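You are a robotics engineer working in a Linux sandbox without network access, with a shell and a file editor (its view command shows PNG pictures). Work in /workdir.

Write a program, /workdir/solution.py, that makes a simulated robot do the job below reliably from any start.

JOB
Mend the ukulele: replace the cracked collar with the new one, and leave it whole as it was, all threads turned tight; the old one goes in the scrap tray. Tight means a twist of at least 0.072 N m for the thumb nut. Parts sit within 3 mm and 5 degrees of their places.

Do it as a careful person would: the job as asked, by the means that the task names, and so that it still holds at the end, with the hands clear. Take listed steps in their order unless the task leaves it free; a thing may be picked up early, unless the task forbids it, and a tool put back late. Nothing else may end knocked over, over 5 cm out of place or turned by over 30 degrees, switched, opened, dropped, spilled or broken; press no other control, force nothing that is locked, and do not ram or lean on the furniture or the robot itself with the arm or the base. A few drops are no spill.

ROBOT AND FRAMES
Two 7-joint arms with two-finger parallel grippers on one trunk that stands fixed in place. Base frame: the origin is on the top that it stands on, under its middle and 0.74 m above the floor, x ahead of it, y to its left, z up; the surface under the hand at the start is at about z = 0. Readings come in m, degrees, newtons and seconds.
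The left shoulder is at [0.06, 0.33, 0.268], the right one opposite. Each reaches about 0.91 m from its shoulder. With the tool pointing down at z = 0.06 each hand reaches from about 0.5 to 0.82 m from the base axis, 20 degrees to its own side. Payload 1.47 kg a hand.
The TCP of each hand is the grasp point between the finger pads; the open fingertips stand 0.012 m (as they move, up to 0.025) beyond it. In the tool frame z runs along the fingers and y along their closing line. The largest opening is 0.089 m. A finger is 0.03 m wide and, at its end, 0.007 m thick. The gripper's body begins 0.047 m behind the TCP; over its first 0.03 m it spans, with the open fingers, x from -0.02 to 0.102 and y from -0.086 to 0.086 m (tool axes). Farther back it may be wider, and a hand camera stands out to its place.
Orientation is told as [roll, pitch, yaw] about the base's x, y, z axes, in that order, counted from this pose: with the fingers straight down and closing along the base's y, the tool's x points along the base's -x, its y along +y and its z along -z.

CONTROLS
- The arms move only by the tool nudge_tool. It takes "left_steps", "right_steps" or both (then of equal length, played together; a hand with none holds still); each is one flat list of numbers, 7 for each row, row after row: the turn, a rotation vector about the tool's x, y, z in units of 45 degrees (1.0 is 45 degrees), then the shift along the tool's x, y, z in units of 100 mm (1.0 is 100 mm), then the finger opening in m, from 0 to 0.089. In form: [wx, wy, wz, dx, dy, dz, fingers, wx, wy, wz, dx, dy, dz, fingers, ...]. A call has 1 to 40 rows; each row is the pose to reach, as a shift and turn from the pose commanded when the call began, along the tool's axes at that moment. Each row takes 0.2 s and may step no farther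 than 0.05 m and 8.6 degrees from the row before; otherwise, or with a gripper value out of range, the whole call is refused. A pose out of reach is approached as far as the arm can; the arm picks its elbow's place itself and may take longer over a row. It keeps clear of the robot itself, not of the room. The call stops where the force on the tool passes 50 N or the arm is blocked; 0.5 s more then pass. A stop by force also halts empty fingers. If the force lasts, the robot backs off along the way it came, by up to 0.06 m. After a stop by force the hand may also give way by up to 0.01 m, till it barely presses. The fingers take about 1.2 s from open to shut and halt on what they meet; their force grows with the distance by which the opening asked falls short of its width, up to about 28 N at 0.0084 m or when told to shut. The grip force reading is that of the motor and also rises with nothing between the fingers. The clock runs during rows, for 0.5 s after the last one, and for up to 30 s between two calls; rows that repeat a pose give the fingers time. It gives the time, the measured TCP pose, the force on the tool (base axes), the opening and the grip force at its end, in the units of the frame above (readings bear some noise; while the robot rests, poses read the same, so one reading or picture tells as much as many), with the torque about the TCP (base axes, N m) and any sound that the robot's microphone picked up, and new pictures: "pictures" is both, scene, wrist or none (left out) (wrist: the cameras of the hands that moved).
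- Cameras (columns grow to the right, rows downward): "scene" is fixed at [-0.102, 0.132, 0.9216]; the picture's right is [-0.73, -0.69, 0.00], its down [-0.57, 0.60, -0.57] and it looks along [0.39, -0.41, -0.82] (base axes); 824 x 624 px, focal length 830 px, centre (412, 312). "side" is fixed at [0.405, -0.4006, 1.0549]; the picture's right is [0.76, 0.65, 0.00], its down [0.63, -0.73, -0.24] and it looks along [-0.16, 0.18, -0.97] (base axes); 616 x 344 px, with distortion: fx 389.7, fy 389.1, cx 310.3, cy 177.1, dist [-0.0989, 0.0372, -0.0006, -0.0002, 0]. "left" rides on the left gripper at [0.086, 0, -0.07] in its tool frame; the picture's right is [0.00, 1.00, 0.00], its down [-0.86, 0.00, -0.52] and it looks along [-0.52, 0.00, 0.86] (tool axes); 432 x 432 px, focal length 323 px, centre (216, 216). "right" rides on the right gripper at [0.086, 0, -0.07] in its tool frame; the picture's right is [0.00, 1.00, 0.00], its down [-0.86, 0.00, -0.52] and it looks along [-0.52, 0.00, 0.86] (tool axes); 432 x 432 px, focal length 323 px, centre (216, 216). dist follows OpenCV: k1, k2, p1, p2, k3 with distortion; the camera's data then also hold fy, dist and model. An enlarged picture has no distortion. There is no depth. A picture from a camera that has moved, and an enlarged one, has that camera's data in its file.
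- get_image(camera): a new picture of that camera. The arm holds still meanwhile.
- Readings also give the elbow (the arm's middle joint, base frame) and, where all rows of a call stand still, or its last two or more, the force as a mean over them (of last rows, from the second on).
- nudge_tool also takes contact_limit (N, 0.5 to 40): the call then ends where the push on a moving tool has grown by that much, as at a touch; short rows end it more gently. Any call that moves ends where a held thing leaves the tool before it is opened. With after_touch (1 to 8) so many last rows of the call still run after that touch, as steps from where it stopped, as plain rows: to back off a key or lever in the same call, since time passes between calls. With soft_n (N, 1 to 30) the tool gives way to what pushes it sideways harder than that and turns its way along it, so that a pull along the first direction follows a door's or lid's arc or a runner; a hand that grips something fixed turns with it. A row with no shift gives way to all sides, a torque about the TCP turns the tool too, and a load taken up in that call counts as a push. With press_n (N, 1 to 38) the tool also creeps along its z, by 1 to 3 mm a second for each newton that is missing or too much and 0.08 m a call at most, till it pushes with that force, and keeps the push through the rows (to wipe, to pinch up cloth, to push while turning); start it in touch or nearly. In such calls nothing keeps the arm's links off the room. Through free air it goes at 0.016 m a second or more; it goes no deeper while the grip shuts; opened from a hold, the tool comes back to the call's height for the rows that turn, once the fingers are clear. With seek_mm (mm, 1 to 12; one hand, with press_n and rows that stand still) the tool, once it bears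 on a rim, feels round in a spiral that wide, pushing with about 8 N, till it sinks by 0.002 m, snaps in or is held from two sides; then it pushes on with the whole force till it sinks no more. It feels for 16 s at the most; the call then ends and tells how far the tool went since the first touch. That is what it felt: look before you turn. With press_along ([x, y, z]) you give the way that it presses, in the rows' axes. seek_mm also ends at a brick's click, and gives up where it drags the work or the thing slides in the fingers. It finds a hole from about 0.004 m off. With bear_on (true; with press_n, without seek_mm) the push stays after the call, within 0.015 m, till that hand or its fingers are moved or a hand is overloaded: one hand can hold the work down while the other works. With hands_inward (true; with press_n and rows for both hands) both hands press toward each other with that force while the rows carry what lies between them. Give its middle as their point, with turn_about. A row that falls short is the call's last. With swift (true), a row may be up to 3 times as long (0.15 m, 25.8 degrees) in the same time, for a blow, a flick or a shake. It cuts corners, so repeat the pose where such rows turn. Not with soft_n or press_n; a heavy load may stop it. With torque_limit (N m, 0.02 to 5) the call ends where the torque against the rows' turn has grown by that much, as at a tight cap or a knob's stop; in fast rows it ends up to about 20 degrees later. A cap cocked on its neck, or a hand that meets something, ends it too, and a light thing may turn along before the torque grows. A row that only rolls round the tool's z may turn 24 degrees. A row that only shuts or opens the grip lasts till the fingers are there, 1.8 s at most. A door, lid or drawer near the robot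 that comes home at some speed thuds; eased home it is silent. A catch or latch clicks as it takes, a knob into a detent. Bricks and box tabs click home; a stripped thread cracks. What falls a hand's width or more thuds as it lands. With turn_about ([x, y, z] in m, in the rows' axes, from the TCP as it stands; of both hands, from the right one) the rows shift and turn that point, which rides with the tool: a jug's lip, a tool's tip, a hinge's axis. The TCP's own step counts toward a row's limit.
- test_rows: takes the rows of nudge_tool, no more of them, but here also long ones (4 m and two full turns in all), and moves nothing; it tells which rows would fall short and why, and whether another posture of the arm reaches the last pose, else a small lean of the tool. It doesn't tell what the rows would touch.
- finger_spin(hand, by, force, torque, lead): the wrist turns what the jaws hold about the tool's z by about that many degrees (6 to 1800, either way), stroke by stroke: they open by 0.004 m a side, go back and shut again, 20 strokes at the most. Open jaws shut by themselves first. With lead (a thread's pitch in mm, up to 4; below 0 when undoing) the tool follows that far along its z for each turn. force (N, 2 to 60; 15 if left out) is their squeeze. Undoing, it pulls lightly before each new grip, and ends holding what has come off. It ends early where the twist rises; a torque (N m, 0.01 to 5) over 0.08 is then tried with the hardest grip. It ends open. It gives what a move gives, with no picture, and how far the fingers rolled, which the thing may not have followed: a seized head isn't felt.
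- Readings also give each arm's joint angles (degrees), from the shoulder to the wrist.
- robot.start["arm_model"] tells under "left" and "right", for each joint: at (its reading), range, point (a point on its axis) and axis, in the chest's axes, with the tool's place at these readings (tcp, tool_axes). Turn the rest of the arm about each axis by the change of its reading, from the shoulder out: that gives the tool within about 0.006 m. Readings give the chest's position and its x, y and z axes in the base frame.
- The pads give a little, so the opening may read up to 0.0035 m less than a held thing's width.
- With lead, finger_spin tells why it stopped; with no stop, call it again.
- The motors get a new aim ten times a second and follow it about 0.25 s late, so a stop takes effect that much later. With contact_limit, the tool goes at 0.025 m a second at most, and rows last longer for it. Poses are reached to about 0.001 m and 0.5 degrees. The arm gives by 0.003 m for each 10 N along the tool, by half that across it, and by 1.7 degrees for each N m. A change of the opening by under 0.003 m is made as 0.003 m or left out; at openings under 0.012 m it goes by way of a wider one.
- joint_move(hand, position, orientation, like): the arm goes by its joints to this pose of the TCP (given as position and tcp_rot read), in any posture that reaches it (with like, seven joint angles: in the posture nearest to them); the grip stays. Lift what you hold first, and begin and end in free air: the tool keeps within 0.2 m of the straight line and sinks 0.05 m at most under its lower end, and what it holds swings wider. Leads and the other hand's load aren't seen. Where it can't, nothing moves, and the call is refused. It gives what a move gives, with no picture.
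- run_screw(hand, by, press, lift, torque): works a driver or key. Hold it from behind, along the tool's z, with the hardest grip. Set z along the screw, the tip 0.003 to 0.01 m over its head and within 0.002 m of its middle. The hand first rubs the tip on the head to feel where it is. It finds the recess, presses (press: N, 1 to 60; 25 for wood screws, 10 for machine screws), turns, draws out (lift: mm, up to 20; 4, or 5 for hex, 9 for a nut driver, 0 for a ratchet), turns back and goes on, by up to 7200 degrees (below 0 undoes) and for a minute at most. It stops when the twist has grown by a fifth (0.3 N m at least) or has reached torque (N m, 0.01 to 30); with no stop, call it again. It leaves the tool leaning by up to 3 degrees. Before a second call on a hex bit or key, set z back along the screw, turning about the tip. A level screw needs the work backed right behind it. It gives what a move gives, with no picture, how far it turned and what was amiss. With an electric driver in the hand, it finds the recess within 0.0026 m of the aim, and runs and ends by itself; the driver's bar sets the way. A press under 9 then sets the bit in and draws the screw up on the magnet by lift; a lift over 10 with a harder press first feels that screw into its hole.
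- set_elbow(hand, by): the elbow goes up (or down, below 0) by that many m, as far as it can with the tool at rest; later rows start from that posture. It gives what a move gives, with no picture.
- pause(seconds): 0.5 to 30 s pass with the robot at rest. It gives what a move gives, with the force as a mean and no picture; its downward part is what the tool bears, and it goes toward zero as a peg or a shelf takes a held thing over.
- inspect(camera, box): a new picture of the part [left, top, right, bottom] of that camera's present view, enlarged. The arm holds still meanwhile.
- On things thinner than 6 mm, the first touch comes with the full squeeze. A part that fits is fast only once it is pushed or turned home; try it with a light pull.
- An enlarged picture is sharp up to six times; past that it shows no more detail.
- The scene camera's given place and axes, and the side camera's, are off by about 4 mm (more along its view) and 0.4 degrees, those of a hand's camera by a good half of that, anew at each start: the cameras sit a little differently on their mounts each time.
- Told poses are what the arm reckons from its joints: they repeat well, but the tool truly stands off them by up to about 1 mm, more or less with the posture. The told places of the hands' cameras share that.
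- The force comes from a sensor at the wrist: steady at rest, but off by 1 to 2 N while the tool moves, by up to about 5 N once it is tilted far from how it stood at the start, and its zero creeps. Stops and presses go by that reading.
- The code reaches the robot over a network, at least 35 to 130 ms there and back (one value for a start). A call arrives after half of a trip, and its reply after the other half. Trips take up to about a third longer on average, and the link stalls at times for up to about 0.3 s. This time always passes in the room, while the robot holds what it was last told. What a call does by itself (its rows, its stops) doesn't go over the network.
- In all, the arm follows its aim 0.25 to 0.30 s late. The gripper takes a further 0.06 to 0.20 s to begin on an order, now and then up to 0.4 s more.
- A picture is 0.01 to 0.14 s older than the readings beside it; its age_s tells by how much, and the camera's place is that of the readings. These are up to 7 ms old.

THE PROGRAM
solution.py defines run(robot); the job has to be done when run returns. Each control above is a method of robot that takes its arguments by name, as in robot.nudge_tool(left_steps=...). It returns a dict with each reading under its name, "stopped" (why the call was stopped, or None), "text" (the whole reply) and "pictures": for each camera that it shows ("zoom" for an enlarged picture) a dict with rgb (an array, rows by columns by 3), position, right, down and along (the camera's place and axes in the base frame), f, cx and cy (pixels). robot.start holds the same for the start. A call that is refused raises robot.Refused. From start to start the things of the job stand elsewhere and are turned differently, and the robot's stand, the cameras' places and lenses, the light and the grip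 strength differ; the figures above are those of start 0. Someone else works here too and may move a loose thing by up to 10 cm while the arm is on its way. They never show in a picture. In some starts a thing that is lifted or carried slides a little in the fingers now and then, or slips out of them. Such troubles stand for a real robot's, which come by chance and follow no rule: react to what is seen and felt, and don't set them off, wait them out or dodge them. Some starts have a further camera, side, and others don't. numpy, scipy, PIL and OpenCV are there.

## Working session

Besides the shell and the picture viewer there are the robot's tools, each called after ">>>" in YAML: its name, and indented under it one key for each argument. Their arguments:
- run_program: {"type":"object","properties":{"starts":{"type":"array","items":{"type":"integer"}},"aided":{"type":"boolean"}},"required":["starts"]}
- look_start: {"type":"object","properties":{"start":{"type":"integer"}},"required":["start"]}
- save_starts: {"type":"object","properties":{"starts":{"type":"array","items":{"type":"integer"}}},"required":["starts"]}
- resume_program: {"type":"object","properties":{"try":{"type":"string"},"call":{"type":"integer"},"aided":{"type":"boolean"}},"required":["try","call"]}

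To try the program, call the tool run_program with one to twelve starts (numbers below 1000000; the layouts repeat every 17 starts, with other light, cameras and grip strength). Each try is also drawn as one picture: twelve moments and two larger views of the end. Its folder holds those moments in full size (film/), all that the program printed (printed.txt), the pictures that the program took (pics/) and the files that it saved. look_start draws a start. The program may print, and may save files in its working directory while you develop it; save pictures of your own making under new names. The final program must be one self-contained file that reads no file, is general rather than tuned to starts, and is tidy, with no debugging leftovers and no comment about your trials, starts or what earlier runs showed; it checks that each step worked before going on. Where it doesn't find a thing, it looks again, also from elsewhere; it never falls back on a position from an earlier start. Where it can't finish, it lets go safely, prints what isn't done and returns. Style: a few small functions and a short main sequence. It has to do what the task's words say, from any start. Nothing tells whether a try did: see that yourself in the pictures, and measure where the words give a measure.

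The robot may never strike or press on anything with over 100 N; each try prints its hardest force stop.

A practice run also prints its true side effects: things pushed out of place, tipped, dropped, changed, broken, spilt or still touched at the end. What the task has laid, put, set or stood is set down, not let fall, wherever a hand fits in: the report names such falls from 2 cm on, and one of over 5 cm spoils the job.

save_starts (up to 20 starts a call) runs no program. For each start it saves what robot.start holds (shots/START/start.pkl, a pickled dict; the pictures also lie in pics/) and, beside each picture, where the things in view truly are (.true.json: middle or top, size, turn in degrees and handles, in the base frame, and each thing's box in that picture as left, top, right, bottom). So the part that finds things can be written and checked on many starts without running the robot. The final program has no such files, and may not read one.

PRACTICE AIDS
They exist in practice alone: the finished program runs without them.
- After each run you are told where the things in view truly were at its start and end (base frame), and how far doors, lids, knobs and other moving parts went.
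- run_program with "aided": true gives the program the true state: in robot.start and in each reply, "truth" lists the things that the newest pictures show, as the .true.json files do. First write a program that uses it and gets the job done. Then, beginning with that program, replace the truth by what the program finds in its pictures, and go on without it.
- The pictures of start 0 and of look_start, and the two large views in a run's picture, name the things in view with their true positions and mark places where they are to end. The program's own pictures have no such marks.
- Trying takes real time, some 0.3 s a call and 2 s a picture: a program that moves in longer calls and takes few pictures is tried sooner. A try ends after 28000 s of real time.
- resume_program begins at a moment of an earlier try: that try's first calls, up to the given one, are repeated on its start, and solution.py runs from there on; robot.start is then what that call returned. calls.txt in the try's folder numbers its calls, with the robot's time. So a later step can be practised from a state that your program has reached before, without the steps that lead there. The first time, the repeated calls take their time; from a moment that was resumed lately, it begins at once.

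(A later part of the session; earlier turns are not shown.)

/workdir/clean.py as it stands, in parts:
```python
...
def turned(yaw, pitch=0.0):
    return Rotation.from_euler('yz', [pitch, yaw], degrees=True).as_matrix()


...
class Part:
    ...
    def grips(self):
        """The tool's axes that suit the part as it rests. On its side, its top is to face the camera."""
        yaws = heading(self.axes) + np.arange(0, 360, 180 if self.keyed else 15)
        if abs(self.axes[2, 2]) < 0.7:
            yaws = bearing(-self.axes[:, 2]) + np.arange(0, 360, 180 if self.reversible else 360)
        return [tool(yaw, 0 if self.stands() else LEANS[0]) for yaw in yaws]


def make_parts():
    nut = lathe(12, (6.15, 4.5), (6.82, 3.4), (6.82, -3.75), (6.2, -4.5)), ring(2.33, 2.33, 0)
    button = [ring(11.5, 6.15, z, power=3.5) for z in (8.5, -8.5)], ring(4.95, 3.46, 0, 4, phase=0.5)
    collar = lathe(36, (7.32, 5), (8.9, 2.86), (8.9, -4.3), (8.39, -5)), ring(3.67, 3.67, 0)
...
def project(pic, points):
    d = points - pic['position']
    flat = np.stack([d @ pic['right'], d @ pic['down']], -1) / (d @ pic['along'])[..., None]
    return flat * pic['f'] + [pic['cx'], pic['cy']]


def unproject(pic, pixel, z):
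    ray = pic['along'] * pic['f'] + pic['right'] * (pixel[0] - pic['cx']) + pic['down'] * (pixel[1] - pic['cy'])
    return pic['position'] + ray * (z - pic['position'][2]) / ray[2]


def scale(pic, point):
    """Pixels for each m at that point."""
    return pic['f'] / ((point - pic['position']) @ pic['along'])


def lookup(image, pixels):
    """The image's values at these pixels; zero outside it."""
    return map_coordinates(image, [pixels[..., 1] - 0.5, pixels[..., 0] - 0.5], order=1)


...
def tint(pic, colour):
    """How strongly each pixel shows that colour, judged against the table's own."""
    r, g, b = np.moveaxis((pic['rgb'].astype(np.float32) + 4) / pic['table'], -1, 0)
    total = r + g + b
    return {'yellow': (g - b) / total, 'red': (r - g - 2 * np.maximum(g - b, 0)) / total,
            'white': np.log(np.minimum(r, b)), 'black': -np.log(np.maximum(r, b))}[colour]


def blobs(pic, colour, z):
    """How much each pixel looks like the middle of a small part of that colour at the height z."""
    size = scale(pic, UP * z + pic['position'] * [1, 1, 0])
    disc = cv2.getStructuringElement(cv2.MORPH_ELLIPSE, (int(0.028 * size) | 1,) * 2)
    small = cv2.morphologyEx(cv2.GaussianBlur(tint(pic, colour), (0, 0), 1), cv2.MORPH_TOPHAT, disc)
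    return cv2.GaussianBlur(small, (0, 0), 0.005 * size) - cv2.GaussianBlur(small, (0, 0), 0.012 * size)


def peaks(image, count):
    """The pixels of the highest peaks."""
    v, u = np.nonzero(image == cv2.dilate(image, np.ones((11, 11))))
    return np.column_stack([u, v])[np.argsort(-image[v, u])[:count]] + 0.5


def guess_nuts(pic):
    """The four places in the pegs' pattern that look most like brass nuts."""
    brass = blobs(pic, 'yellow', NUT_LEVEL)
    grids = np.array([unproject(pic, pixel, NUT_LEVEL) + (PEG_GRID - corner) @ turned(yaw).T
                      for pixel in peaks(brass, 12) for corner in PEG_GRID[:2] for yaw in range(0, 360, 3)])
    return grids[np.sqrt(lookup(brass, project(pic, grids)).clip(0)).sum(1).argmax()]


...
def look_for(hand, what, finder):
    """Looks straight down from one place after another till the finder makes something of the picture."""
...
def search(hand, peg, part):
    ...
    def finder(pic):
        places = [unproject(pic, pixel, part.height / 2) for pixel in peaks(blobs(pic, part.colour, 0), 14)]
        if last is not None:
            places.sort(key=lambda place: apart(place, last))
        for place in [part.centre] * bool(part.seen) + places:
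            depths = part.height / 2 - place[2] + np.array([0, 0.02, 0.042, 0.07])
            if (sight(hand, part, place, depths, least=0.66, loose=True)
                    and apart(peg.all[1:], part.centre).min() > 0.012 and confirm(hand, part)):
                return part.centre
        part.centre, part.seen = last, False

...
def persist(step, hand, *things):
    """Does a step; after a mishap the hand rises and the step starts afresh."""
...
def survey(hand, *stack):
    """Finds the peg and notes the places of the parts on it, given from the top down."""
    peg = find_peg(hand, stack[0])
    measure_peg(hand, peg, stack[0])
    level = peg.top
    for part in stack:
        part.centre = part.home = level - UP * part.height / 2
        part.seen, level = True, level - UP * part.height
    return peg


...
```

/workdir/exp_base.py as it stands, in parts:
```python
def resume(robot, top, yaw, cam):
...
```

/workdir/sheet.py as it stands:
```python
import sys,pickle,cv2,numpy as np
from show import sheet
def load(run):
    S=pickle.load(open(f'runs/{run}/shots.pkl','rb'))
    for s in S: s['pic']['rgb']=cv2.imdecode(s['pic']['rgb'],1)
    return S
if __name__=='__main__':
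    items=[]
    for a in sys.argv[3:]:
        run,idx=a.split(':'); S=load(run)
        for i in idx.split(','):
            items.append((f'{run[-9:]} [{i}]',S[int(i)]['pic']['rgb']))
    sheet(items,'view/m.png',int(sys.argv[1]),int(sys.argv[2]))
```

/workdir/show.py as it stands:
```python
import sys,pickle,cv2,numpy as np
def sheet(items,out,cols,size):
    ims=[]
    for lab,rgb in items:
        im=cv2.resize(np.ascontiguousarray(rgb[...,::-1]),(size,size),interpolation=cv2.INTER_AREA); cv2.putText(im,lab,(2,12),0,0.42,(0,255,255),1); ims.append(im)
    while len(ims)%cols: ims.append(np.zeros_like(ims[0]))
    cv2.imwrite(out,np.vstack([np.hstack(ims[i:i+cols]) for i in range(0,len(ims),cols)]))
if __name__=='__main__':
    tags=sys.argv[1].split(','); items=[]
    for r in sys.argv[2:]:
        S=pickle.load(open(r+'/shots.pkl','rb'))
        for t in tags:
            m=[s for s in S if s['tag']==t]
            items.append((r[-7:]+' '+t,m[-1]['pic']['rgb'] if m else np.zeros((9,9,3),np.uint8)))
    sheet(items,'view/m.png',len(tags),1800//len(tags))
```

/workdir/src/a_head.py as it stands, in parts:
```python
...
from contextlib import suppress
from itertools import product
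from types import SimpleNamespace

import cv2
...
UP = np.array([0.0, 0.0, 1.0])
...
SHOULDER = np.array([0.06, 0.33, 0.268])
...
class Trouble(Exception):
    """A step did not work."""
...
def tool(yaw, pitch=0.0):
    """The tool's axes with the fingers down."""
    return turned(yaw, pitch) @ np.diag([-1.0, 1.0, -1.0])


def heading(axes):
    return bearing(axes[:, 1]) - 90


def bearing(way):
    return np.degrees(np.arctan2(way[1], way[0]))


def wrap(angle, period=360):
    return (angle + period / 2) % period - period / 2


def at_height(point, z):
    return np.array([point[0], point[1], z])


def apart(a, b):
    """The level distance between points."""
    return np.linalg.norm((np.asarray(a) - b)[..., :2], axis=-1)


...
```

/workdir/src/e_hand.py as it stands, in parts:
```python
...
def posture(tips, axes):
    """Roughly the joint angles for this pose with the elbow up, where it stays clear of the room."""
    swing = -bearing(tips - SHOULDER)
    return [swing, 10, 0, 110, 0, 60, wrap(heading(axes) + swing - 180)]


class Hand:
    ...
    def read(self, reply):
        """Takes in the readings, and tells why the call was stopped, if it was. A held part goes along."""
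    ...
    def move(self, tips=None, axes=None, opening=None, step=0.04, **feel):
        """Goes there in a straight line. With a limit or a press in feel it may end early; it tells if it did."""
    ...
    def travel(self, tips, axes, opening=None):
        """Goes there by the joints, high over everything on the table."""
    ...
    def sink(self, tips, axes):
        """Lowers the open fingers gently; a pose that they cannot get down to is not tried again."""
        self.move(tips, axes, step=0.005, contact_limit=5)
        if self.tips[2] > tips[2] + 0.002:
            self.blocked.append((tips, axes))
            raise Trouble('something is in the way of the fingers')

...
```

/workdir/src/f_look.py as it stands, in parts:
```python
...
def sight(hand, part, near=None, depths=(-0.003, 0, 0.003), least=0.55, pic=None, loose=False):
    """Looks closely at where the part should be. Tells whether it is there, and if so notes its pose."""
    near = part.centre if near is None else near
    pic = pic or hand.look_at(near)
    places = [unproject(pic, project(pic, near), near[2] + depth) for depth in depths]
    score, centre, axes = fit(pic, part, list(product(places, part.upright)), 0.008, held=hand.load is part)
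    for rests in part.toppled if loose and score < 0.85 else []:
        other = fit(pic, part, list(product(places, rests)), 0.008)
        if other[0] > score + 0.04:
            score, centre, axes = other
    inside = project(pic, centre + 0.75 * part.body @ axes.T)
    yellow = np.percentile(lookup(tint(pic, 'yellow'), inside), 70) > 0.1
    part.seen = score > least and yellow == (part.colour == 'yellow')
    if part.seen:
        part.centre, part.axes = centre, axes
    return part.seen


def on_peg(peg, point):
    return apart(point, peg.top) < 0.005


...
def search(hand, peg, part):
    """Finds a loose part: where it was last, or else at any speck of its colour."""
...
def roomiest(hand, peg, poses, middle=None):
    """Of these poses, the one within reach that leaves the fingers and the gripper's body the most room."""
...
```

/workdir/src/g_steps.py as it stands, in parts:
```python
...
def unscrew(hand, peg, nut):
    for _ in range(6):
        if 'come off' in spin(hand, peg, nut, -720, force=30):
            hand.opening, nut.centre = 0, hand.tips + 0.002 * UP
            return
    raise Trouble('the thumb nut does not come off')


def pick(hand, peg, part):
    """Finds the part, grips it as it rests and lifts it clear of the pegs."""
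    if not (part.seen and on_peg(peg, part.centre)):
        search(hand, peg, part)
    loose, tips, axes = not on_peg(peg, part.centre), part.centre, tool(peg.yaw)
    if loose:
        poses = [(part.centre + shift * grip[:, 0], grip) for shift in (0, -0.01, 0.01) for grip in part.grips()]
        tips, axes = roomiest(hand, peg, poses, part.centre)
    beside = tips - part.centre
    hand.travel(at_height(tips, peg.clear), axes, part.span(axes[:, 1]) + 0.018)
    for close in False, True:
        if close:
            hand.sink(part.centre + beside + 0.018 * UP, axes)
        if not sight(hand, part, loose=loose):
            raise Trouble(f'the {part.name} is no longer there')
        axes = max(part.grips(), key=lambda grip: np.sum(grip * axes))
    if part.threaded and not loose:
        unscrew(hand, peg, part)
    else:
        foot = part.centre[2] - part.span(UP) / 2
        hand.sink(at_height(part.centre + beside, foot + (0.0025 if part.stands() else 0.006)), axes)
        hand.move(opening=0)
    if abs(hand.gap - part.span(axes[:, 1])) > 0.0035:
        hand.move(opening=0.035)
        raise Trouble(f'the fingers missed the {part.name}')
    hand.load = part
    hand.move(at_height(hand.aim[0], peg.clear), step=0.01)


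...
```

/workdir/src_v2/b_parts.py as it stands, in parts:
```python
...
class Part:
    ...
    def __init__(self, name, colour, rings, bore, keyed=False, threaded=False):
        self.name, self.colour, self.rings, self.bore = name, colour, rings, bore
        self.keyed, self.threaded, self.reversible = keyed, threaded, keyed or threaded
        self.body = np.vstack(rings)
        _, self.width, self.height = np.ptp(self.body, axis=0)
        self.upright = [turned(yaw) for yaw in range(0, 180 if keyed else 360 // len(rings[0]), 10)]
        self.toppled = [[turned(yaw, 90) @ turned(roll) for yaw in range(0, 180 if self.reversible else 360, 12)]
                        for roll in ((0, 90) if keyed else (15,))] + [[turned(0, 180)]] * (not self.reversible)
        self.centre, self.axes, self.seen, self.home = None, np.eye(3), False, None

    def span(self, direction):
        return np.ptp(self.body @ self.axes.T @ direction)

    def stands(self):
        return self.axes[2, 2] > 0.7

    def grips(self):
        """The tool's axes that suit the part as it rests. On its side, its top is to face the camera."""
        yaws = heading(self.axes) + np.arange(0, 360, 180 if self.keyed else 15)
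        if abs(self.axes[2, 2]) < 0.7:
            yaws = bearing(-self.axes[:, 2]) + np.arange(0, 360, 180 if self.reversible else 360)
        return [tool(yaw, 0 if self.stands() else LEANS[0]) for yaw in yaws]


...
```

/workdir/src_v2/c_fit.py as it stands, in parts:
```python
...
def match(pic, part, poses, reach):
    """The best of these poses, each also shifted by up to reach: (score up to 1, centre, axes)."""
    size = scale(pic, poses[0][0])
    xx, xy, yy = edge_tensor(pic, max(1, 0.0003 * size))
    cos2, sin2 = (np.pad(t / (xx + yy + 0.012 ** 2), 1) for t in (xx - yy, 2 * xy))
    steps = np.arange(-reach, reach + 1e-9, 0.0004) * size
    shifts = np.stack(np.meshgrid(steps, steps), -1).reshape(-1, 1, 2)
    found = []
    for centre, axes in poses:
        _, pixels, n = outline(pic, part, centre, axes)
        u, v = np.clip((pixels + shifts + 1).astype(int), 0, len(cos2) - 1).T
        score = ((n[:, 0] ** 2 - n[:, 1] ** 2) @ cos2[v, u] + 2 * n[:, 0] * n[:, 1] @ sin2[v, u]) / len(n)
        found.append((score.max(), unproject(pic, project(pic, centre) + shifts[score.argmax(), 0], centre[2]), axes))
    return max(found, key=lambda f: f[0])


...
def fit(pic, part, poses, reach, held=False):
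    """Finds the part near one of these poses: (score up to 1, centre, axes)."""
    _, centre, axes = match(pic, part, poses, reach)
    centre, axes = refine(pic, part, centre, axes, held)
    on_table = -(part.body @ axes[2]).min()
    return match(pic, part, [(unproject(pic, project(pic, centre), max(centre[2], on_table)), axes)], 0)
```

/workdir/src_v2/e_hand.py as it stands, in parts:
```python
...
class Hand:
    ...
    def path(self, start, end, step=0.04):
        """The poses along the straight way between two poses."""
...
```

```bash
cd /workdir; python3 - <<'E'
s=open('src/b_parts.py').read()
s=s.replace("range(0, 180 if keyed else 360 // len(rings[0]), 10)","range(0, 180 if keyed else 360 // len(rings[0]), 6)").replace("range(0, 180 if self.reversible else 360, 12)","range(0, 180 if self.reversible else 360, 6)")
open('src/b_parts.py','w').write(s)

s=open('src/e_hand.py').read()
s=s.replace('''    swing = -bearing(tips - SHOULDER)
    return [swing, 10, 0, 110, 0, 60, wrap(heading(axes) + swing - 180)]
''','''    swing, stretch = -bearing(tips - SHOULDER), apart(tips, SHOULDER) - 0.45
    return [swing, 190 * stretch, 0, 126 - 210 * stretch, 0, 54, wrap(heading(axes) + swing - 180)]
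''')
open('src/e_hand.py','w').write(s)

s=open('src/f_look.py').read()
s=s.replace('''    for rests in part.toppled if loose and score < 0.85 else []:
        other = fit(pic, part, list(product(places, rests)), 0.008)
        if other[0] > score + 0.04:
            score, centre, axes = other
''','''    if loose and score < 0.85:
        other = max((fit(pic, part, list(product(places, rests)), 0.008) for rests in part.toppled), key=itemgetter(0))
        if other[0] > score + 0.04:
            score, centre, axes = other
''')
open('src/f_look.py','w').write(s)
s=open('src/c_fit.py').read()
s=s.replace("max(found, key=lambda f: f[0])","max(found, key=itemgetter(0))")
open('src/c_fit.py','w').write(s)
s=open('src/a_head.py').read()
s=s.replace("from itertools import product\n","from itertools import product\nfrom operator import itemgetter\n")
open('src/a_head.py','w').write(s)

s=open('src/g_steps.py').read()
a=s.index("def pick("); b=s.index("    if abs(hand.gap - part.span")
s=s[:a]+'''def approach(hand, peg, part):
    """Brings the open fingers just over the part, looking on the way down; gives the pose in which to grip it."""
    for _ in range(3):
        loose, tips, axes = not on_peg(peg, part.centre), part.centre, tool(peg.yaw)
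        if loose:
            poses = [(part.centre + shift * grip[:, 0], grip) for shift in (0, -0.01, 0.01) for grip in part.grips()]
            tips, axes = roomiest(hand, peg, poses, part.centre)
        beside = tips - part.centre
        hand.travel(at_height(tips, peg.clear), axes, part.span(axes[:, 1]) + 0.018)
        if sight(hand, part, loose=loose):
            hand.sink(part.centre + beside + 0.018 * UP, axes)
            sight(hand, part, loose=loose)
        if not part.seen:
            raise Trouble(f'the {part.name} is no longer there')
        grip = max(part.grips(), key=lambda grip: np.sum(grip * axes))
        if Rotation.from_matrix(grip @ axes.T).magnitude() < np.radians(15):
            foot = part.centre[2] - part.span(UP) / 2
            return at_height(part.centre + beside, foot + (0.0025 if part.stands() else 0.006)), grip
    raise Trouble(f'I cannot make out how the {part.name} lies')


def pick(hand, peg, part):
    """Finds the part, grips it as it rests and lifts it clear of the pegs."""
    if not (part.seen and on_peg(peg, part.centre)):
        search(hand, peg, part)
    tips, axes = approach(hand, peg, part)
    if part.threaded and on_peg(peg, part.centre):
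        unscrew(hand, peg, part)
    else:
        hand.sink(tips, axes)
        hand.move(opening=0)
'''+s[b:]
open('src/g_steps.py','w').write(s)
E
./build.sh; cat exp_base.py ex21.py
```

```text
745 clean.py

def resume(robot, top, yaw, cam):
    st = dict(robot.pause(seconds=0.5), pictures=robot.get_image(camera='left')['pictures']); robot.start = st
    hand = Hand(robot); hand.camera_error = np.array(cam) / 1000; hand.opening = round(hand.gap, 3); hand.look_down()
    parts = make_parts(); top = np.array(top) / 1000
    others = top + (PEG_GRID[1:] - PEG_GRID[0]) @ turned(yaw).T
    peg = SimpleNamespace(top=top, yaw=yaw, all=np.vstack([top, others]), clear=top[2] + 0.022)
    level = top
    for part in parts[:3]:
        part.home = level - UP * part.height / 2; level = level - UP * part.height
    parts[3].home = parts[2].home
    return hand, peg, parts

def topple(hand, peg, part, turn=0, lean=(-25, 60)):
    """dev: grips the standing part at a lean and lets it go at another"""
    global LEANS
    keep = LEANS; LEANS = lean
    st, gr = part.stands, part.grips
    part.stands = lambda: False
    part.grips = lambda: [tool(heading(part.axes) + turn + y, lean[0]) for y in (0, 180)]
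    hand.rise(0.1)
    try: pick(hand, peg, part)
    finally: part.stands, part.grips = st, gr
    tip_up(hand, peg, part)
    LEANS = keep
    _log('TOPPLED', part.name)

def _run0(robot):
    hand, peg, (nut, button, old, new) = resume(robot, [244.0, -120.8, 77.7], 0, [0.7, 1.8, 3.9])
    nut.centre, button.centre = np.array([0.149, -0.11, 0.0045]), np.array([0.39, -0.15, 0.0085])
    look_for(hand, 'x', lambda pic: 1)
    for part, turn in (button, 90), (button, 0), (new, 0), (nut, 0):
        if part is not nut: persist(set_down, hand, peg, part, np.array([0.26, 0.02, 0]) if part is button else np.array([0.17, 0.0, 0]))
        persist(topple, hand, peg, part, turn)
        persist(lay_aside, hand, peg, part)
```

```bash
cd /workdir; python3 - <<'E'
s=open('src/g_steps.py').read()
s=s.replace("loose, tips, axes = not on_peg(peg, part.centre), part.centre, tool(peg.yaw)","loose, tips, axes = not on_peg(peg, part.centre), part.centre, part.grip_near(tool(peg.yaw))")
s=s.replace("grip = max(part.grips(), key=lambda grip: np.sum(grip * axes))","grip = part.grip_near(axes)")
s=s.replace("        part.seen, level = True, level - UP * part.height\n","        part.axes, part.seen, level = turned(peg.yaw), True, level - UP * part.height\n")
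open('src/g_steps.py','w').write(s)
s=open('src/b_parts.py').read()
s=s.replace('''for yaw in yaws]

''','''for yaw in yaws]

    def grip_near(self, axes):
        return max(self.grips(), key=lambda grip: np.sum(grip * axes))

''')
open('src/b_parts.py','w').write(s)
E
./build.sh; cat clean.py dev.py exp_base.py ex21.py > solution.py
```

```text
748 clean.py
```

>>> resume_program:
  try: "runs/023_start9"
  call: 113
  aided: true

```text
start 9: the program ran to its end; ended at 2069 s after 918 calls; force stops 0; side effects: none; picture: runs/033_start9/film.png
truly, at the start (base frame, m): collar middle [0.215, 0.111, 0.009], turned -70.0 degrees; peg button middle [0.244, -0.121, 0.06], turned -90.0 degrees; collar middle [0.286, -0.121, 0.047], turned -90.0 degrees; peg button middle [0.286, -0.121, 0.06], turned -90.0 degrees; collar middle [0.244, -0.07, 0.047], turned -90.0 degrees; peg button middle [0.244, -0.07, 0.06], turned -90.0 degrees; collar middle [0.286, -0.07, 0.047], turned -90.0 degrees; peg button middle [0.286, -0.07, 0.06], turned -90.0 degrees; thumb nut middle [0.244, -0.121, 0.073], turned -90.0 degrees; thumb nut middle [0.286, -0.121, 0.073], turned -90.0 degrees; thumb nut middle [0.244, -0.07, 0.073], turned -90.0 degrees; thumb nut middle [0.286, -0.07, 0.073], turned -90.0 degrees; cracked collar middle [0.244, -0.121, 0.047], turned -90.0 degrees; koa scrap top [0.372, 0.068, 0.004], turned -110.0 degrees; leaflet middle [0.557, -0.123, 0.133], turned -93.0 degrees; scrap tray middle [0.372, 0.068, 0.01], turned -110.0 degrees
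truly, at the end (base frame, m): collar middle [0.153, 0.041, 0.005], turned -98.0 degrees; peg button middle [0.38, -0.05, 0.009], turned 45.0 degrees; collar middle [0.286, -0.121, 0.047], turned -90.0 degrees; peg button middle [0.286, -0.121, 0.06], turned -90.0 degrees; collar middle [0.244, -0.07, 0.047], turned -90.0 degrees; peg button middle [0.244, -0.07, 0.06], turned -90.0 degrees; collar middle [0.286, -0.07, 0.047], turned -90.0 degrees; peg button middle [0.286, -0.07, 0.06], turned -90.0 degrees; thumb nut middle [0.148, -0.111, 0.005], turned -75.0 degrees; thumb nut middle [0.286, -0.121, 0.073], turned -90.0 degrees; thumb nut middle [0.244, -0.07, 0.073], turned -90.0 degrees; thumb nut middle [0.286, -0.07, 0.073], turned -90.0 degrees; cracked collar middle [0.373, 0.068, 0.009], turned 60.0 degrees; koa scrap top [0.372, 0.068, 0.004], turned -110.0 degrees; wax tin middle [0.305, -0.705, 0.017], turned -102.0 degrees; blue tray middle [0.215, 0.111, 0.005], turned -70.0 degrees
lay_aside: I cannot find the new collar
lay_aside: I cannot find the new collar
lay_aside: I cannot find the new collar
lay_aside: I cannot find the new collar
lay_aside: I cannot find the new collar
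lay_aside: I cannot find the new collar
lay_aside: I cannot find the new collar
lay_aside: I cannot find the new collar
Traceback (most recent call last):
  File "solution.py", line 808, in run
    try: _run0(_Proxy(robot))
         ~~~~~^^^^^^^^^^^^^^^
  File "solution.py", line 853, in _run0
    persist(lay_aside, hand, peg, part)
    ~~~~~~~^^^^^^^^^^^^^^^^^^^^^^^^^^^^
  File "solution.py", line 698, in persist
    raise Trouble('I give up')
<run_path>.Trouble: I give up
```

```bash
cd /workdir; grep -v -E "finger_spin|  err|JM|roomiest| J " runs/033_start9/log.txt | grep -n -E "TOPPLED|TROUBLE|tip_up|True" | cut -c1-150 | head -70;  grep -v -E "finger_spin|  err|JM|roomiest| J " runs/033_start9/log.txt | grep -A22 "TOPPLED new" | cut -c1-150
```

```text
4: 360.2   #13 [3] sight peg button  True [0.93] [389.2, -150.2, 8.5] yaw 74.9 tilt 0.0 
5: 363.3   #15 [4] sight peg button  True [0.9] [389.0, -150.4, 8.5] yaw 74.9 tilt 0.0 
7: 373.6   #20 [5] sight peg button  True [0.88] [390.4, -151.3, 8.6] yaw 74.8 tilt 0.0 
9: 378.9   #22 [6] sight peg button  True [0.91] [389.8, -151.3, 8.7] yaw 74.9 tilt 0.0 
12: 391.6   #29 [7] sight peg button held True [0.8] [260.0, 21.0, 41.3] yaw 90.0 tilt 0.5 [0.6, 0.3, -6.3]
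14: 400.3   #34 [8] sight peg button  True [0.91] [259.7, 20.0, 8.5] yaw -270.0 tilt 0.0 
17: 413.5   #42 [10] sight peg button  True [0.9] [259.7, 21.8, 8.5] yaw -269.8 tilt 0.0 
18: 416.7   #44 [11] sight peg button  True [0.87] [259.6, 21.4, 8.5] yaw 89.8 tilt 0.0 
20: 423.4   #49 [12] sight peg button  True [0.95] [259.0, 20.3, 8.5] yaw -270.0 tilt 0.0 
22: 428.7   #51 [13] sight peg button  True [0.94] [259.4, 19.6, 8.5] yaw 89.8 tilt 0.0 
24: 436.6 #54 tip_up peg button
27: 455.6 TOPPLED peg button
33: 467.7   #75 [17] sight peg button  True [0.43, 0.67, 0.87] [154.0, 48.5, 6.2] yaw 0.2 tilt 90.0 
34: 478.1   #77 [18] sight peg button  True [0.42, 0.64, 0.86] [153.8, 48.4, 6.2] yaw -186.3 tilt 90.0 
36: 487.0   #82 [19] sight peg button  True [0.37, 0.43, 0.95] [153.8, 45.0, 6.2] yaw -186.2 tilt 90.0 
38: 495.3   #84 [20] sight peg button  True [0.15, 0.22, 0.96] [154.5, 45.3, 6.3] yaw -184.1 tilt 90.0 
40: 507.0 #87 tip_up peg button
45: 531.8   #102 [22] sight peg button  True [0.88] [146.1, -33.4, 8.5] yaw -217.0 tilt 0.0 
46: 534.9   #104 [23] sight peg button  True [0.91] [145.8, -33.5, 8.5] yaw -216.8 tilt 0.1 
48: 541.3   #109 [24] sight peg button  True [0.9] [146.6, -35.1, 8.5] yaw -217.0 tilt 0.0 
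50: 547.0   #111 [25] sight peg button  True [0.92] [146.5, -35.7, 8.7] yaw -216.6 tilt 0.0 
53: 561.5   #118 [26] sight peg button held True [0.8] [373.4, -42.5, 41.5] yaw -225.1 tilt 0.5 [-9.0, -0.4, -6.7]
55: 570.7   #123 [27] sight peg button  True [0.92] [380.1, -50.2, 9.2] yaw -224.9 tilt 0.0 
59: 580.5   #131 [29] sight peg button  True [0.94] [379.8, -48.9, 8.5] yaw -225.2 tilt 0.0 
60: 584.1   #133 [30] sight peg button  True [0.88] [379.5, -48.9, 8.5] yaw -225.2 tilt 0.0 
62: 592.1   #138 [31] sight peg button  True [0.91] [379.7, -50.4, 8.7] yaw -225.2 tilt 0.0 
64: 597.6   #140 [32] sight peg button  True [0.93] [380.2, -50.2, 9.1] yaw -225.0 tilt 0.0 
67: 612.2   #147 [33] sight peg button held True [0.78] [260.1, 20.0, 41.3] yaw 89.8 tilt 0.7 [-0.3, -0.2, -5.7]
69: 621.9   #152 [34] sight peg button  True [0.93] [260.7, 19.9, 8.5] yaw 89.8 tilt 0.0 
72: 635.8   #160 [36] sight peg button  True [0.9] [260.8, 21.8, 8.5] yaw 89.6 tilt 0.0 
73: 639.7   #162 [37] sight peg button  True [0.89] [260.5, 21.6, 8.5] yaw 89.7 tilt 0.0 
75: 650.1   #167 [38] sight peg button  True [0.9] [260.8, 20.4, 8.5] yaw 89.7 tilt 0.0 
77: 656.1   #169 [39] sight peg button  True [0.92] [260.5, 20.4, 8.5] yaw 89.9 tilt 0.0 
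79: 664.4 #172 tip_up peg button
82: 679.1 TOPPLED peg button
87: 691.3   #192 [42] sight peg button  True [0.53, 0.81, 0.57] [139.7, 70.9, 11.5] yaw 80.9 tilt 90.0 
88: 698.1   #194 [43] sight peg button  True [0.43, 0.8, 0.53] [139.7, 70.6, 11.5] yaw 81.1 tilt 90.0 
90: 706.9   #199 [44] sight peg button  True [0.77, 0.95, 0.4] [139.4, 67.4, 11.5] yaw 81.5 tilt 90.0 
92: 715.1   #201 [45] sight peg button  True [0.62, 0.96, 0.36] [140.0, 67.7, 11.5] yaw 81.6 tilt 90.0 
94: 725.9 #204 tip_up peg button
100: 751.1   #220 [47] sight peg button  True [0.94] [165.4, 13.4, 8.5] yaw 58.8 tilt 0.0 
101: 754.4   #222 [48] sight peg button  True [0.93] [164.9, 13.4, 8.5] yaw 58.8 tilt 0.0 
103: 761.4   #227 [49] sight peg button  True [0.94] [164.9, 11.1, 8.5] yaw 59.1 tilt 0.0 
105: 767.4   #229 [50] sight peg button  True [0.93] [165.6, 11.1, 8.5] yaw 59.3 tilt 0.0 
108: 781.1   #236 [51] sight peg button held True [0.71] [380.1, -50.1, 42.4] yaw -225.3 tilt 0.6 [0.8, -0.4, -6.7]
110: 791.5   #241 [52] sight peg button  True [0.92] [380.1, -50.8, 9.1] yaw -224.5 tilt 0.0 
114: 801.9   #249 [54] sight new collar  True [0.94] [215.7, 113.9, 7.9] yaw 7.6 tilt 0.0 
115: 803.5   #251 [55] sight new collar  True [0.92] [215.5, 113.6, 7.4] yaw 10.4 tilt 0.0 
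117: 809.1   #256 [56] sight new collar  True [0.92] [215.4, 111.2, 8.3] yaw 7.3 tilt 0.0 
119: 813.3   #258 [57] sight new collar  True [0.92] [215.5, 110.7, 9.0] yaw -3.1 tilt 0.0 
122: 828.4   #265 [58] sight new collar held True [0.82] [169.6, -0.1, 34.5] yaw -1.5 tilt 0.3 [-0.0, 0.1, -2.0]
124: 836.5   #270 [59] sight new collar  True [0.83] [170.4, 0.0, 5.0] yaw 2.0 tilt 0.0 
127: 848.6   #278 [61] sight new collar  True [0.91] [170.2, 2.4, 5.0] yaw 0.0 tilt 0.0 
128: 850.2   #280 [62] sight new collar  True [0.91] [169.6, 2.1, 5.0] yaw 2.7 tilt 0.0 
131: 855.6   #286 [63] sight new collar  True [0.89] [169.5, 0.4, 5.0] yaw -1.2 tilt 0.0 
133: 861.0   #288 [64] sight new collar  True [0.89] [169.7, 0.0, 5.0] yaw 0.8 tilt 0.0 
135: 869.2 #291 tip_up new collar
138: 887.2 TOPPLED new collar
200:1015.3 TROUBLE in search I cannot find the new collar
201:1015.3 TROUBLE in pick I cannot find the new collar
202:1015.3 TROUBLE in lay_aside I cannot find the new collar
263:1160.3 TROUBLE in search I cannot find the new collar
264:1160.3 TROUBLE in pick I cannot find the new collar
265:1160.3 TROUBLE in lay_aside I cannot find the new collar
326:1296.8 TROUBLE in search I cannot find the new collar
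327:1296.8 TROUBLE in pick I cannot find the new collar
328:1296.8 TROUBLE in lay_aside I cannot find the new collar
389:1440.2 TROUBLE in search I cannot find the new collar
390:1440.2 TROUBLE in pick I cannot find the new collar
391:1440.2 TROUBLE in lay_aside I cannot find the new collar
 887.2 TOPPLED new collar
 887.2 #300 lay_aside new collar
 896.7    pose [160.0, -170.0, 0.0] [0.0, 0.0, 0.0] -15
 896.7 #306 pick new collar
 896.7 #306 search new collar
 899.1   #311 [67] sight new collar  False [0.22, 0.39, 0.2] [171.5, 30.7, 82.7] yaw 8.0 tilt 90.0 
 899.1   #312 [68] sight new collar  False [0.59, 0.68, 0.66] [246.7, -67.3, 84.7] yaw -93.7 tilt 90.0 
 899.1   #313 [69] sight new collar  False [0.54, 0.64, 0.62] [283.4, -67.8, 80.1] yaw -86.1 tilt 90.0 
 899.1   #314 [70] sight new collar  False [0.38, 0.53, 0.54] [287.3, -116.6, 76.0] yaw 2.4 tilt 180.0 
 899.1   #315 [71] sight new collar  False [0.48, 0.64, 0.54] [288.5, -123.9, 49.1] yaw -255.9 tilt 90.0 
 899.1   #316 [72] sight new collar  False [0.16, 0.33, 0.18] [316.7, -212.3, 73.0] yaw -182.4 tilt 90.0 
 899.1   #317 [73] sight new collar  False [0.17, 0.31, 0.17] [489.5, 6.4, 67.8] yaw 75.9 tilt 90.0 
 899.1   #318 [74] sight new collar  False [0.15, 0.32, 0.16] [494.0, 22.0, 71.9] yaw 78.9 tilt 90.0 
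 899.1   #319 [75] sight new collar  False [0.19, 0.37, 0.17] [113.5, -334.6, 8.9] yaw -8.1 tilt 90.0 
 899.1   #320 [76] sight new collar  False [0.05, 0.22, 0.09] [520.9, -98.1, 67.2] yaw -118.2 tilt 90.0 
 899.1   #321 [77] sight new collar  False [0.27, 0.35, 0.29] [475.5, -168.8, 92.6] yaw -268.0 tilt 90.0 
 899.1   #322 [78] sight new collar  False [0.2, 0.32, 0.22] [478.0, -210.9, 40.6] yaw 73.6 tilt 90.0 
 899.1   #323 [79] sight new collar  False [0.09, 0.09, 0.07] [447.1, -311.9, 40.7] yaw -13.8 tilt 0.0 
 899.1   #324 [80] sight new collar  False [0.04, 0.19, 0.06] [549.7, -267.2, 8.9] yaw -260.2 tilt 90.0 
 899.1   #325 [81] sight new collar  False [0.08, 0.18, 0.07] [481.1, -333.7, 8.9] yaw -226.6 tilt 90.0 
 938.7   #330 [83] sight new collar  False [0.52, 0.62, 0.55] [240.8, -61.8, 46.4] yaw -71.3 tilt 90.0 
 938.7   #331 [84] sight new collar  False [0.52, 0.69, 0.54] [290.2, -61.3, 41.3] yaw -105.2 tilt 90.0 
 938.7   #332 [85] sight new collar  False [0.21, 0.38, 0.3] [284.2, -67.4, 49.2] yaw -94.1 tilt 90.0 
```

```bash
cd /workdir; grep -v -E "finger_spin|  err|roomiest" runs/033_start9/log.txt | grep -B9 "TOPPLED new" | cut -c1-170; python3 sheet.py 3 500 033_start9:65,66,82,67,98,114
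```

```text
 861.0   #288 [64] sight new collar  True [0.89] [169.7, 0.0, 5.0] yaw 0.8 tilt 0.0 
 864.7 #289 nudge_tool {'contact_limit': 5}  [167.9, 0.1, 29.8] [0.0, -24.9, 1.1] gap 0.036 F [-0.1, -1.1, -0.3] 
 869.2   #291 J [165, -53, -72, 148, -73, 86, -43] [168.4, -0.3, 122.8] [0.0, -24.9, 1.1] 11
 869.2 #291 tip_up new collar
 869.2    pose [150.0, 50.0, 12.0] [-10.0, 220.0, 0.0] -97
 875.3   #294 JM left 4.7s [70, -31, 2, 157, 1, 54, 154] [149.8, 50.3, 160.5] [-0.2, 0.3, 0.0] [0.0, -0.2, -97.2] None
 878.9   #296 J [76, 36, 8, 108, -15, 96, 175] [147.4, 28.5, 54.9] [0.2, 60.0, -97.2] 9
 881.9 #297 nudge_tool {'contact_limit': 3}  [147.5, 28.0, 25.8] [0.2, 59.9, -97.3] gap 0.0173 F [-0.1, -2.2, 1.7] stopped in row 12 (left hand): the force on the tool ch
 887.2   #300 J [74, -26, -2, 160, -1, 46, 156] [149.7, 49.9, 125.5] [-0.1, -0.1, -97.1] 9
 887.2 TOPPLED new collar
```

View /workdir/view/m.png

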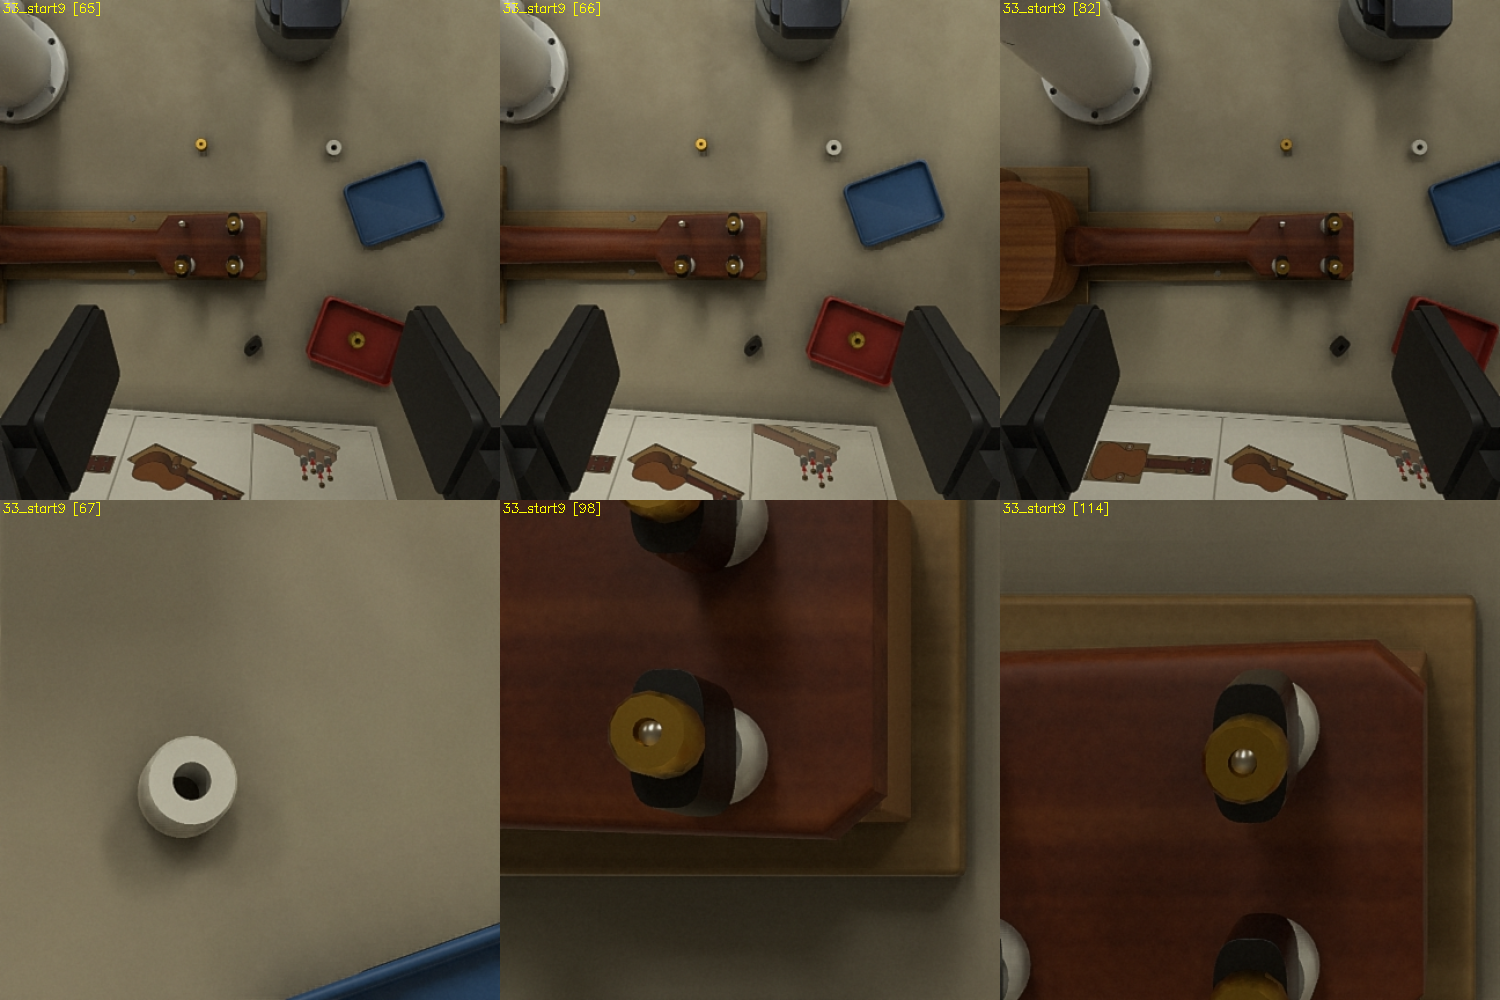

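```bash
cd /workdir; cat > t_rank.py <<'E'
import glob,os,pickle
from clean import *
import clean
from sheet import load
cache='rank_cache.pkl'
if not os.path.exists(cache):
    items=[]
    for f in sorted(glob.glob('runs/*/shots.pkl')):
        run=f.split('/')[1]
        try: S=load(run)
        except Exception as e: continue
        last=None
        for i,s in enumerate(S):
            if s.get('point') is None and s.get('truth') and 'table' in s['pic']:
                key=sorted((t['name'],tuple(np.round(t.get('centre',t.get('top')),2))) for t in s['truth'] if t['name'] in('collar','cracked collar','thumb nut','peg button'))+[tuple(s['tips'].round(2))]
                if key!=last: items.append((run,i,s['pic'],s['truth']))
                last=key
    pickle.dump(items,open(cache,'wb'))
items=pickle.load(open(cache,'rb')); print(len(items))
def blobs2(pic,colour,z,floor):
    size = scale(pic, UP * z + pic['position'] * [1, 1, 0])
    disc = cv2.getStructuringElement(cv2.MORPH_ELLIPSE, (int(0.028 * size) | 1,) * 2)
    small = cv2.morphologyEx(cv2.GaussianBlur(tint(pic, colour).clip(floor), (0, 0), 1), cv2.MORPH_TOPHAT, disc)
    return cv2.GaussianBlur(small, (0, 0), 0.005 * size) - cv2.GaussianBlur(small, (0, 0), 0.012 * size)
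COL={'collar':'white','cracked collar':'yellow','thumb nut':'yellow','peg button':'black'}
if __name__=='__main__':
  for floor in -9,-0.3,-0.1,0:
    R={}
    for run,i,pic,truth in items:
        for t in truth:
            if t['name'] in COL and t['centre'][2]<0.03:
                c=np.array(t['centre']); px=project(pic,c)
                if px.min()<8 or px.max()>424: continue
                P=peaks(blobs2(pic,COL[t['name']],0,floor),60); d=np.linalg.norm(P-px,axis=1)
                R.setdefault((t['name'],c[2]>0.0065 and 'collar' in t['name']),[]).append((int(d.argmin()) if d.min()<6 else 99,run,i))
    print('floor',floor)
    for k,v in R.items(): print('  ',k,len(v),'median',np.median([x[0] for x in v]),'worst',[(x[0],x[1][1:3]+'_'+x[1][9:],x[2]) for x in sorted(v)[-5:]])
E
python3 t_rank.py
```

```text
246
floor -9
   ('collar', True) 141 median 0.0 worst [(3, '30_8', 21), (4, '30_12', 20), (34, '29_9', 64), (99, '23_12', 0), (99, '30_12', 0)]
   ('thumb nut', np.False_) 209 median 1.0 worst [(3, '32_2', 57), (4, '22_2', 29), (4, '22_4', 20), (4, '30_16', 45), (4, '32_2', 44)]
   ('peg button', False) 152 median 0.0 worst [(11, '22_5', 34), (99, '22_1', 20), (99, '22_1', 25), (99, '22_1', 32), (99, '22_5', 26)]
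   ('cracked collar', True) 157 median 0.0 worst [(99, '33_9', 265), (99, '33_9', 326), (99, '33_9', 387), (99, '33_9', 448), (99, '33_9', 509)]
   ('collar', np.False_) 45 median 22.0 worst [(28, '29_9', 77), (28, '33_9', 82), (28, '33_9', 249), (29, '29_9', 70), (29, '33_9', 432)]
floor -0.3
   ('collar', True) 141 median 1.0 worst [(7, '22_2', 0), (7, '32_2', 14), (9, '29_9', 64), (99, '23_12', 0), (99, '30_12', 0)]
   ('thumb nut', np.False_) 209 median 1.0 worst [(3, '32_2', 57), (4, '22_2', 29), (4, '22_4', 20), (4, '30_16', 45), (4, '32_2', 44)]
   ('peg button', False) 152 median 0.0 worst [(11, '22_5', 34), (99, '22_1', 20), (99, '22_1', 25), (99, '22_1', 32), (99, '22_5', 26)]
   ('cracked collar', True) 157 median 0.0 worst [(99, '33_9', 265), (99, '33_9', 326), (99, '33_9', 387), (99, '33_9', 448), (99, '33_9', 509)]
   ('collar', np.False_) 45 median 4.0 worst [(9, '29_9', 161), (9, '33_9', 97), (9, '33_9', 219), (10, '29_9', 132), (11, '29_9', 183)]
floor -0.1
   ('collar', True) 141 median 2.0 worst [(8, '32_2', 44), (9, '30_2', 14), (9, '32_2', 32), (99, '23_12', 0), (99, '30_12', 0)]
   ('thumb nut', np.False_) 209 median 1.0 worst [(3, '22_4', 20), (3, '22_4', 32), (3, '30_2', 31), (3, '32_2', 44), (4, '30_16', 45)]
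   ('peg button', False) 152 median 0.0 worst [(12, '22_5', 34), (99, '22_1', 20), (99, '22_1', 25), (99, '22_1', 32), (99, '22_5', 26)]
   ('cracked collar', True) 157 median 0.0 worst [(99, '33_9', 265), (99, '33_9', 326), (99, '33_9', 387), (99, '33_9', 448), (99, '33_9', 509)]
   ('collar', np.False_) 45 median 3.0 worst [(7, '29_9', 70), (8, '29_9', 108), (8, '29_9', 161), (10, '29_9', 132), (10, '29_9', 183)]
floor 0
   ('collar', True) 141 median 3.0 worst [(12, '30_2', 14), (12, '32_2', 14), (12, '32_2', 32), (99, '23_12', 0), (99, '30_12', 0)]
   ('thumb nut', np.False_) 209 median 1.0 worst [(2, '33_9', 112), (2, '33_9', 295), (2, '33_9', 417), (3, '22_4', 20), (4, '30_16', 45)]
   ('peg button', False) 152 median 0.0 worst [(20, '22_5', 21), (99, '22_1', 20), (99, '22_1', 25), (99, '22_1', 32), (99, '22_5', 26)]
   ('cracked collar', True) 157 median 0.0 worst [(99, '33_9', 265), (99, '33_9', 326), (99, '33_9', 387), (99, '33_9', 448), (99, '33_9', 509)]
   ('collar', np.False_) 45 median 2.0 worst [(5, '29_9', 136), (5, '29_9', 161), (6, '29_9', 132), (6, '29_9', 183), (8, '29_9', 108)]
```

```bash
cd /workdir; python3 - <<'E'
s=open('src/d_find.py').read()
s=s.replace("cv2.GaussianBlur(tint(pic, colour), (0, 0), 1), cv2.MORPH_TOPHAT","cv2.GaussianBlur(tint(pic, colour).clip(-0.15), (0, 0), 1), cv2.MORPH_TOPHAT")
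s=s.replace('''def guess_nuts(pic):''','''def specks(pic, part):
    """Places that show the part's colour, the likeliest first: the strong ones and those near its last place."""
    image = blobs(pic, part.colour, 0)
    pixels = peaks(image, 60)
    places = np.array([unproject(pic, pixel, part.height / 2) for pixel in pixels])
    far = 0 if part.centre is None else apart(places, part.centre) / 0.12
    return list(places[np.argsort(-lookup(image, pixels) / (1 + far ** 2))[:14]])


def guess_nuts(pic):''')
open('src/d_find.py','w').write(s)
s=open('src/f_look.py').read()
s=s.replace('''        places = [unproject(pic, pixel, part.height / 2) for pixel in peaks(blobs(pic, part.colour, 0), 14)]
        if last is not None:
            places.sort(key=lambda place: apart(place, last))
        for place in [part.centre] * bool(part.seen) + places:
''','''        for place in [last] * bool(part.seen) + specks(pic, part):
''')
open('src/f_look.py','w').write(s)
E
./build.sh; cat > ex22.py <<'E'

def _run0(robot):
    hand, peg, (nut, button, old, new) = resume(robot, [244.0, -120.8, 77.7], 0, [0.7, 1.8, 3.9])
    nut.centre, new.centre = np.array([0.149, -0.11, 0.0045]), np.array([0.15, 0.05, 0.0085])
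    look_for(hand, 'x', lambda pic: 1)
    persist(lay_aside, hand, peg, new)
    persist(topple, hand, peg, nut, 0)
    persist(lay_aside, hand, peg, nut)
    persist(topple, hand, peg, nut, 0, (-25, 50))
    persist(lay_aside, hand, peg, nut)
E
cat clean.py dev.py exp_base.py ex22.py > solution.py; grep -n "30[0-2] " runs/033_start9/calls.txt | head -3;  grep -n "^41[0-9] " runs/033_start9/calls.txt; head -3 runs/033_start9/calls.txt
```

```text
754 clean.py
300:300 689.2 s test_rows
301:301 689.3 s test_rows
302:302 690.2 s joint_move
410:410 881.9 s nudge_tool
411:411 883.4 s nudge_tool
412:412 884.7 s nudge_tool
413:413 887.2 s nudge_tool
414:414 887.3 s test_rows
415:415 888.4 s nudge_tool
416:416 894.9 s joint_move
417:417 896.7 s nudge_tool
418:418 896.9 s get_image
419:419 897.0 s test_rows
1 5.7 s joint_move
2 5.8 s test_rows
3 6.0 s test_rows
```

>>> resume_program:
  try: "runs/033_start9"
  call: 413
  aided: true

```text
start 9: the program ran to its end; ended at 1129 s after 153 calls; force stops 3, the hardest at 73 N; side effects: koa collar0 is still touched; picture: runs/034_start9/film.png
truly, at the start (base frame, m): collar middle [0.215, 0.111, 0.009], turned -70.0 degrees; peg button middle [0.244, -0.121, 0.06], turned -90.0 degrees; collar middle [0.286, -0.121, 0.047], turned -90.0 degrees; peg button middle [0.286, -0.121, 0.06], turned -90.0 degrees; collar middle [0.244, -0.07, 0.047], turned -90.0 degrees; peg button middle [0.244, -0.07, 0.06], turned -90.0 degrees; collar middle [0.286, -0.07, 0.047], turned -90.0 degrees; peg button middle [0.286, -0.07, 0.06], turned -90.0 degrees; thumb nut middle [0.244, -0.121, 0.073], turned -90.0 degrees; thumb nut middle [0.286, -0.121, 0.073], turned -90.0 degrees; thumb nut middle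 [0.244, -0.07, 0.073], turned -90.0 degrees; thumb nut middle [0.286, -0.07, 0.073], turned -90.0 degrees; cracked collar middle [0.244, -0.121, 0.047], turned -90.0 degrees; koa scrap top [0.372, 0.068, 0.004], turned -110.0 degrees; leaflet middle [0.557, -0.123, 0.133], turned -93.0 degrees; scrap tray middle [0.372, 0.068, 0.01], turned -110.0 degrees
truly, at the end (base frame, m): collar middle [0.162, -0.171, 0.086], turned -122.0 degrees; peg button middle [0.38, -0.05, 0.009], turned 45.0 degrees; collar middle [0.286, -0.121, 0.047], turned -90.0 degrees; peg button middle [0.286, -0.121, 0.06], turned -90.0 degrees; peg button middle [0.244, -0.07, 0.06], turned -90.0 degrees; peg button middle [0.286, -0.07, 0.06], turned -90.0 degrees; thumb nut middle [0.148, -0.111, 0.005], turned -75.0 degrees; thumb nut middle [0.286, -0.121, 0.073], turned -90.0 degrees; thumb nut middle [0.244, -0.07, 0.073], turned -90.0 degrees; thumb nut middle [0.286, -0.07, 0.073], turned -90.0 degrees; cracked collar middle [0.373, 0.068, 0.009], turned 60.0 degrees; koa scrap top [0.372, 0.068, 0.004], turned -110.0 degrees; blue tray middle [0.215, 0.111, 0.005], turned -70.0 degrees; scrap tray middle [0.372, 0.068, 0.01], turned -110.0 degrees; wax tin middle [0.305, -0.705, 0.017], turned -102.0 degrees; leaflet middle [0.557, -0.123, 0.133], turned -93.0 degrees
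lay_aside: something is in the way of the fingers
lay_aside: the hand fell short
lay_aside: stopped in row 10 (left hand): the force on the tool passed its limit at 73 N (the readings are from after the stop); the commanded pose is now the measured one
lay_aside: the hand fell short
lay_aside: stopped in row 10 (left hand): the force on the tool passed its limit at 73 N (the readings are from after the stop); the commanded pose is now the measured one
lay_aside: stopped in row 10 (left hand): the force on the tool passed its limit at 50 N (the readings are from after the stop); the commanded pose is now the measured one
lay_aside: the hand fell short
lay_aside: the hand fell short
Traceback (most recent call last):
  File "solution.py", line 814, in run
    try: _run0(_Proxy(robot))
         ~~~~~^^^^^^^^^^^^^^^
  File "solution.py", line 842, in _run0
    persist(lay_aside, hand, peg, new)
    ~~~~~~~^^^^^^^^^^^^^^^^^^^^^^^^^^^
  File "solution.py", line 704, in persist
    raise Trouble('I give up')
<run_path>.Trouble: I give up
```

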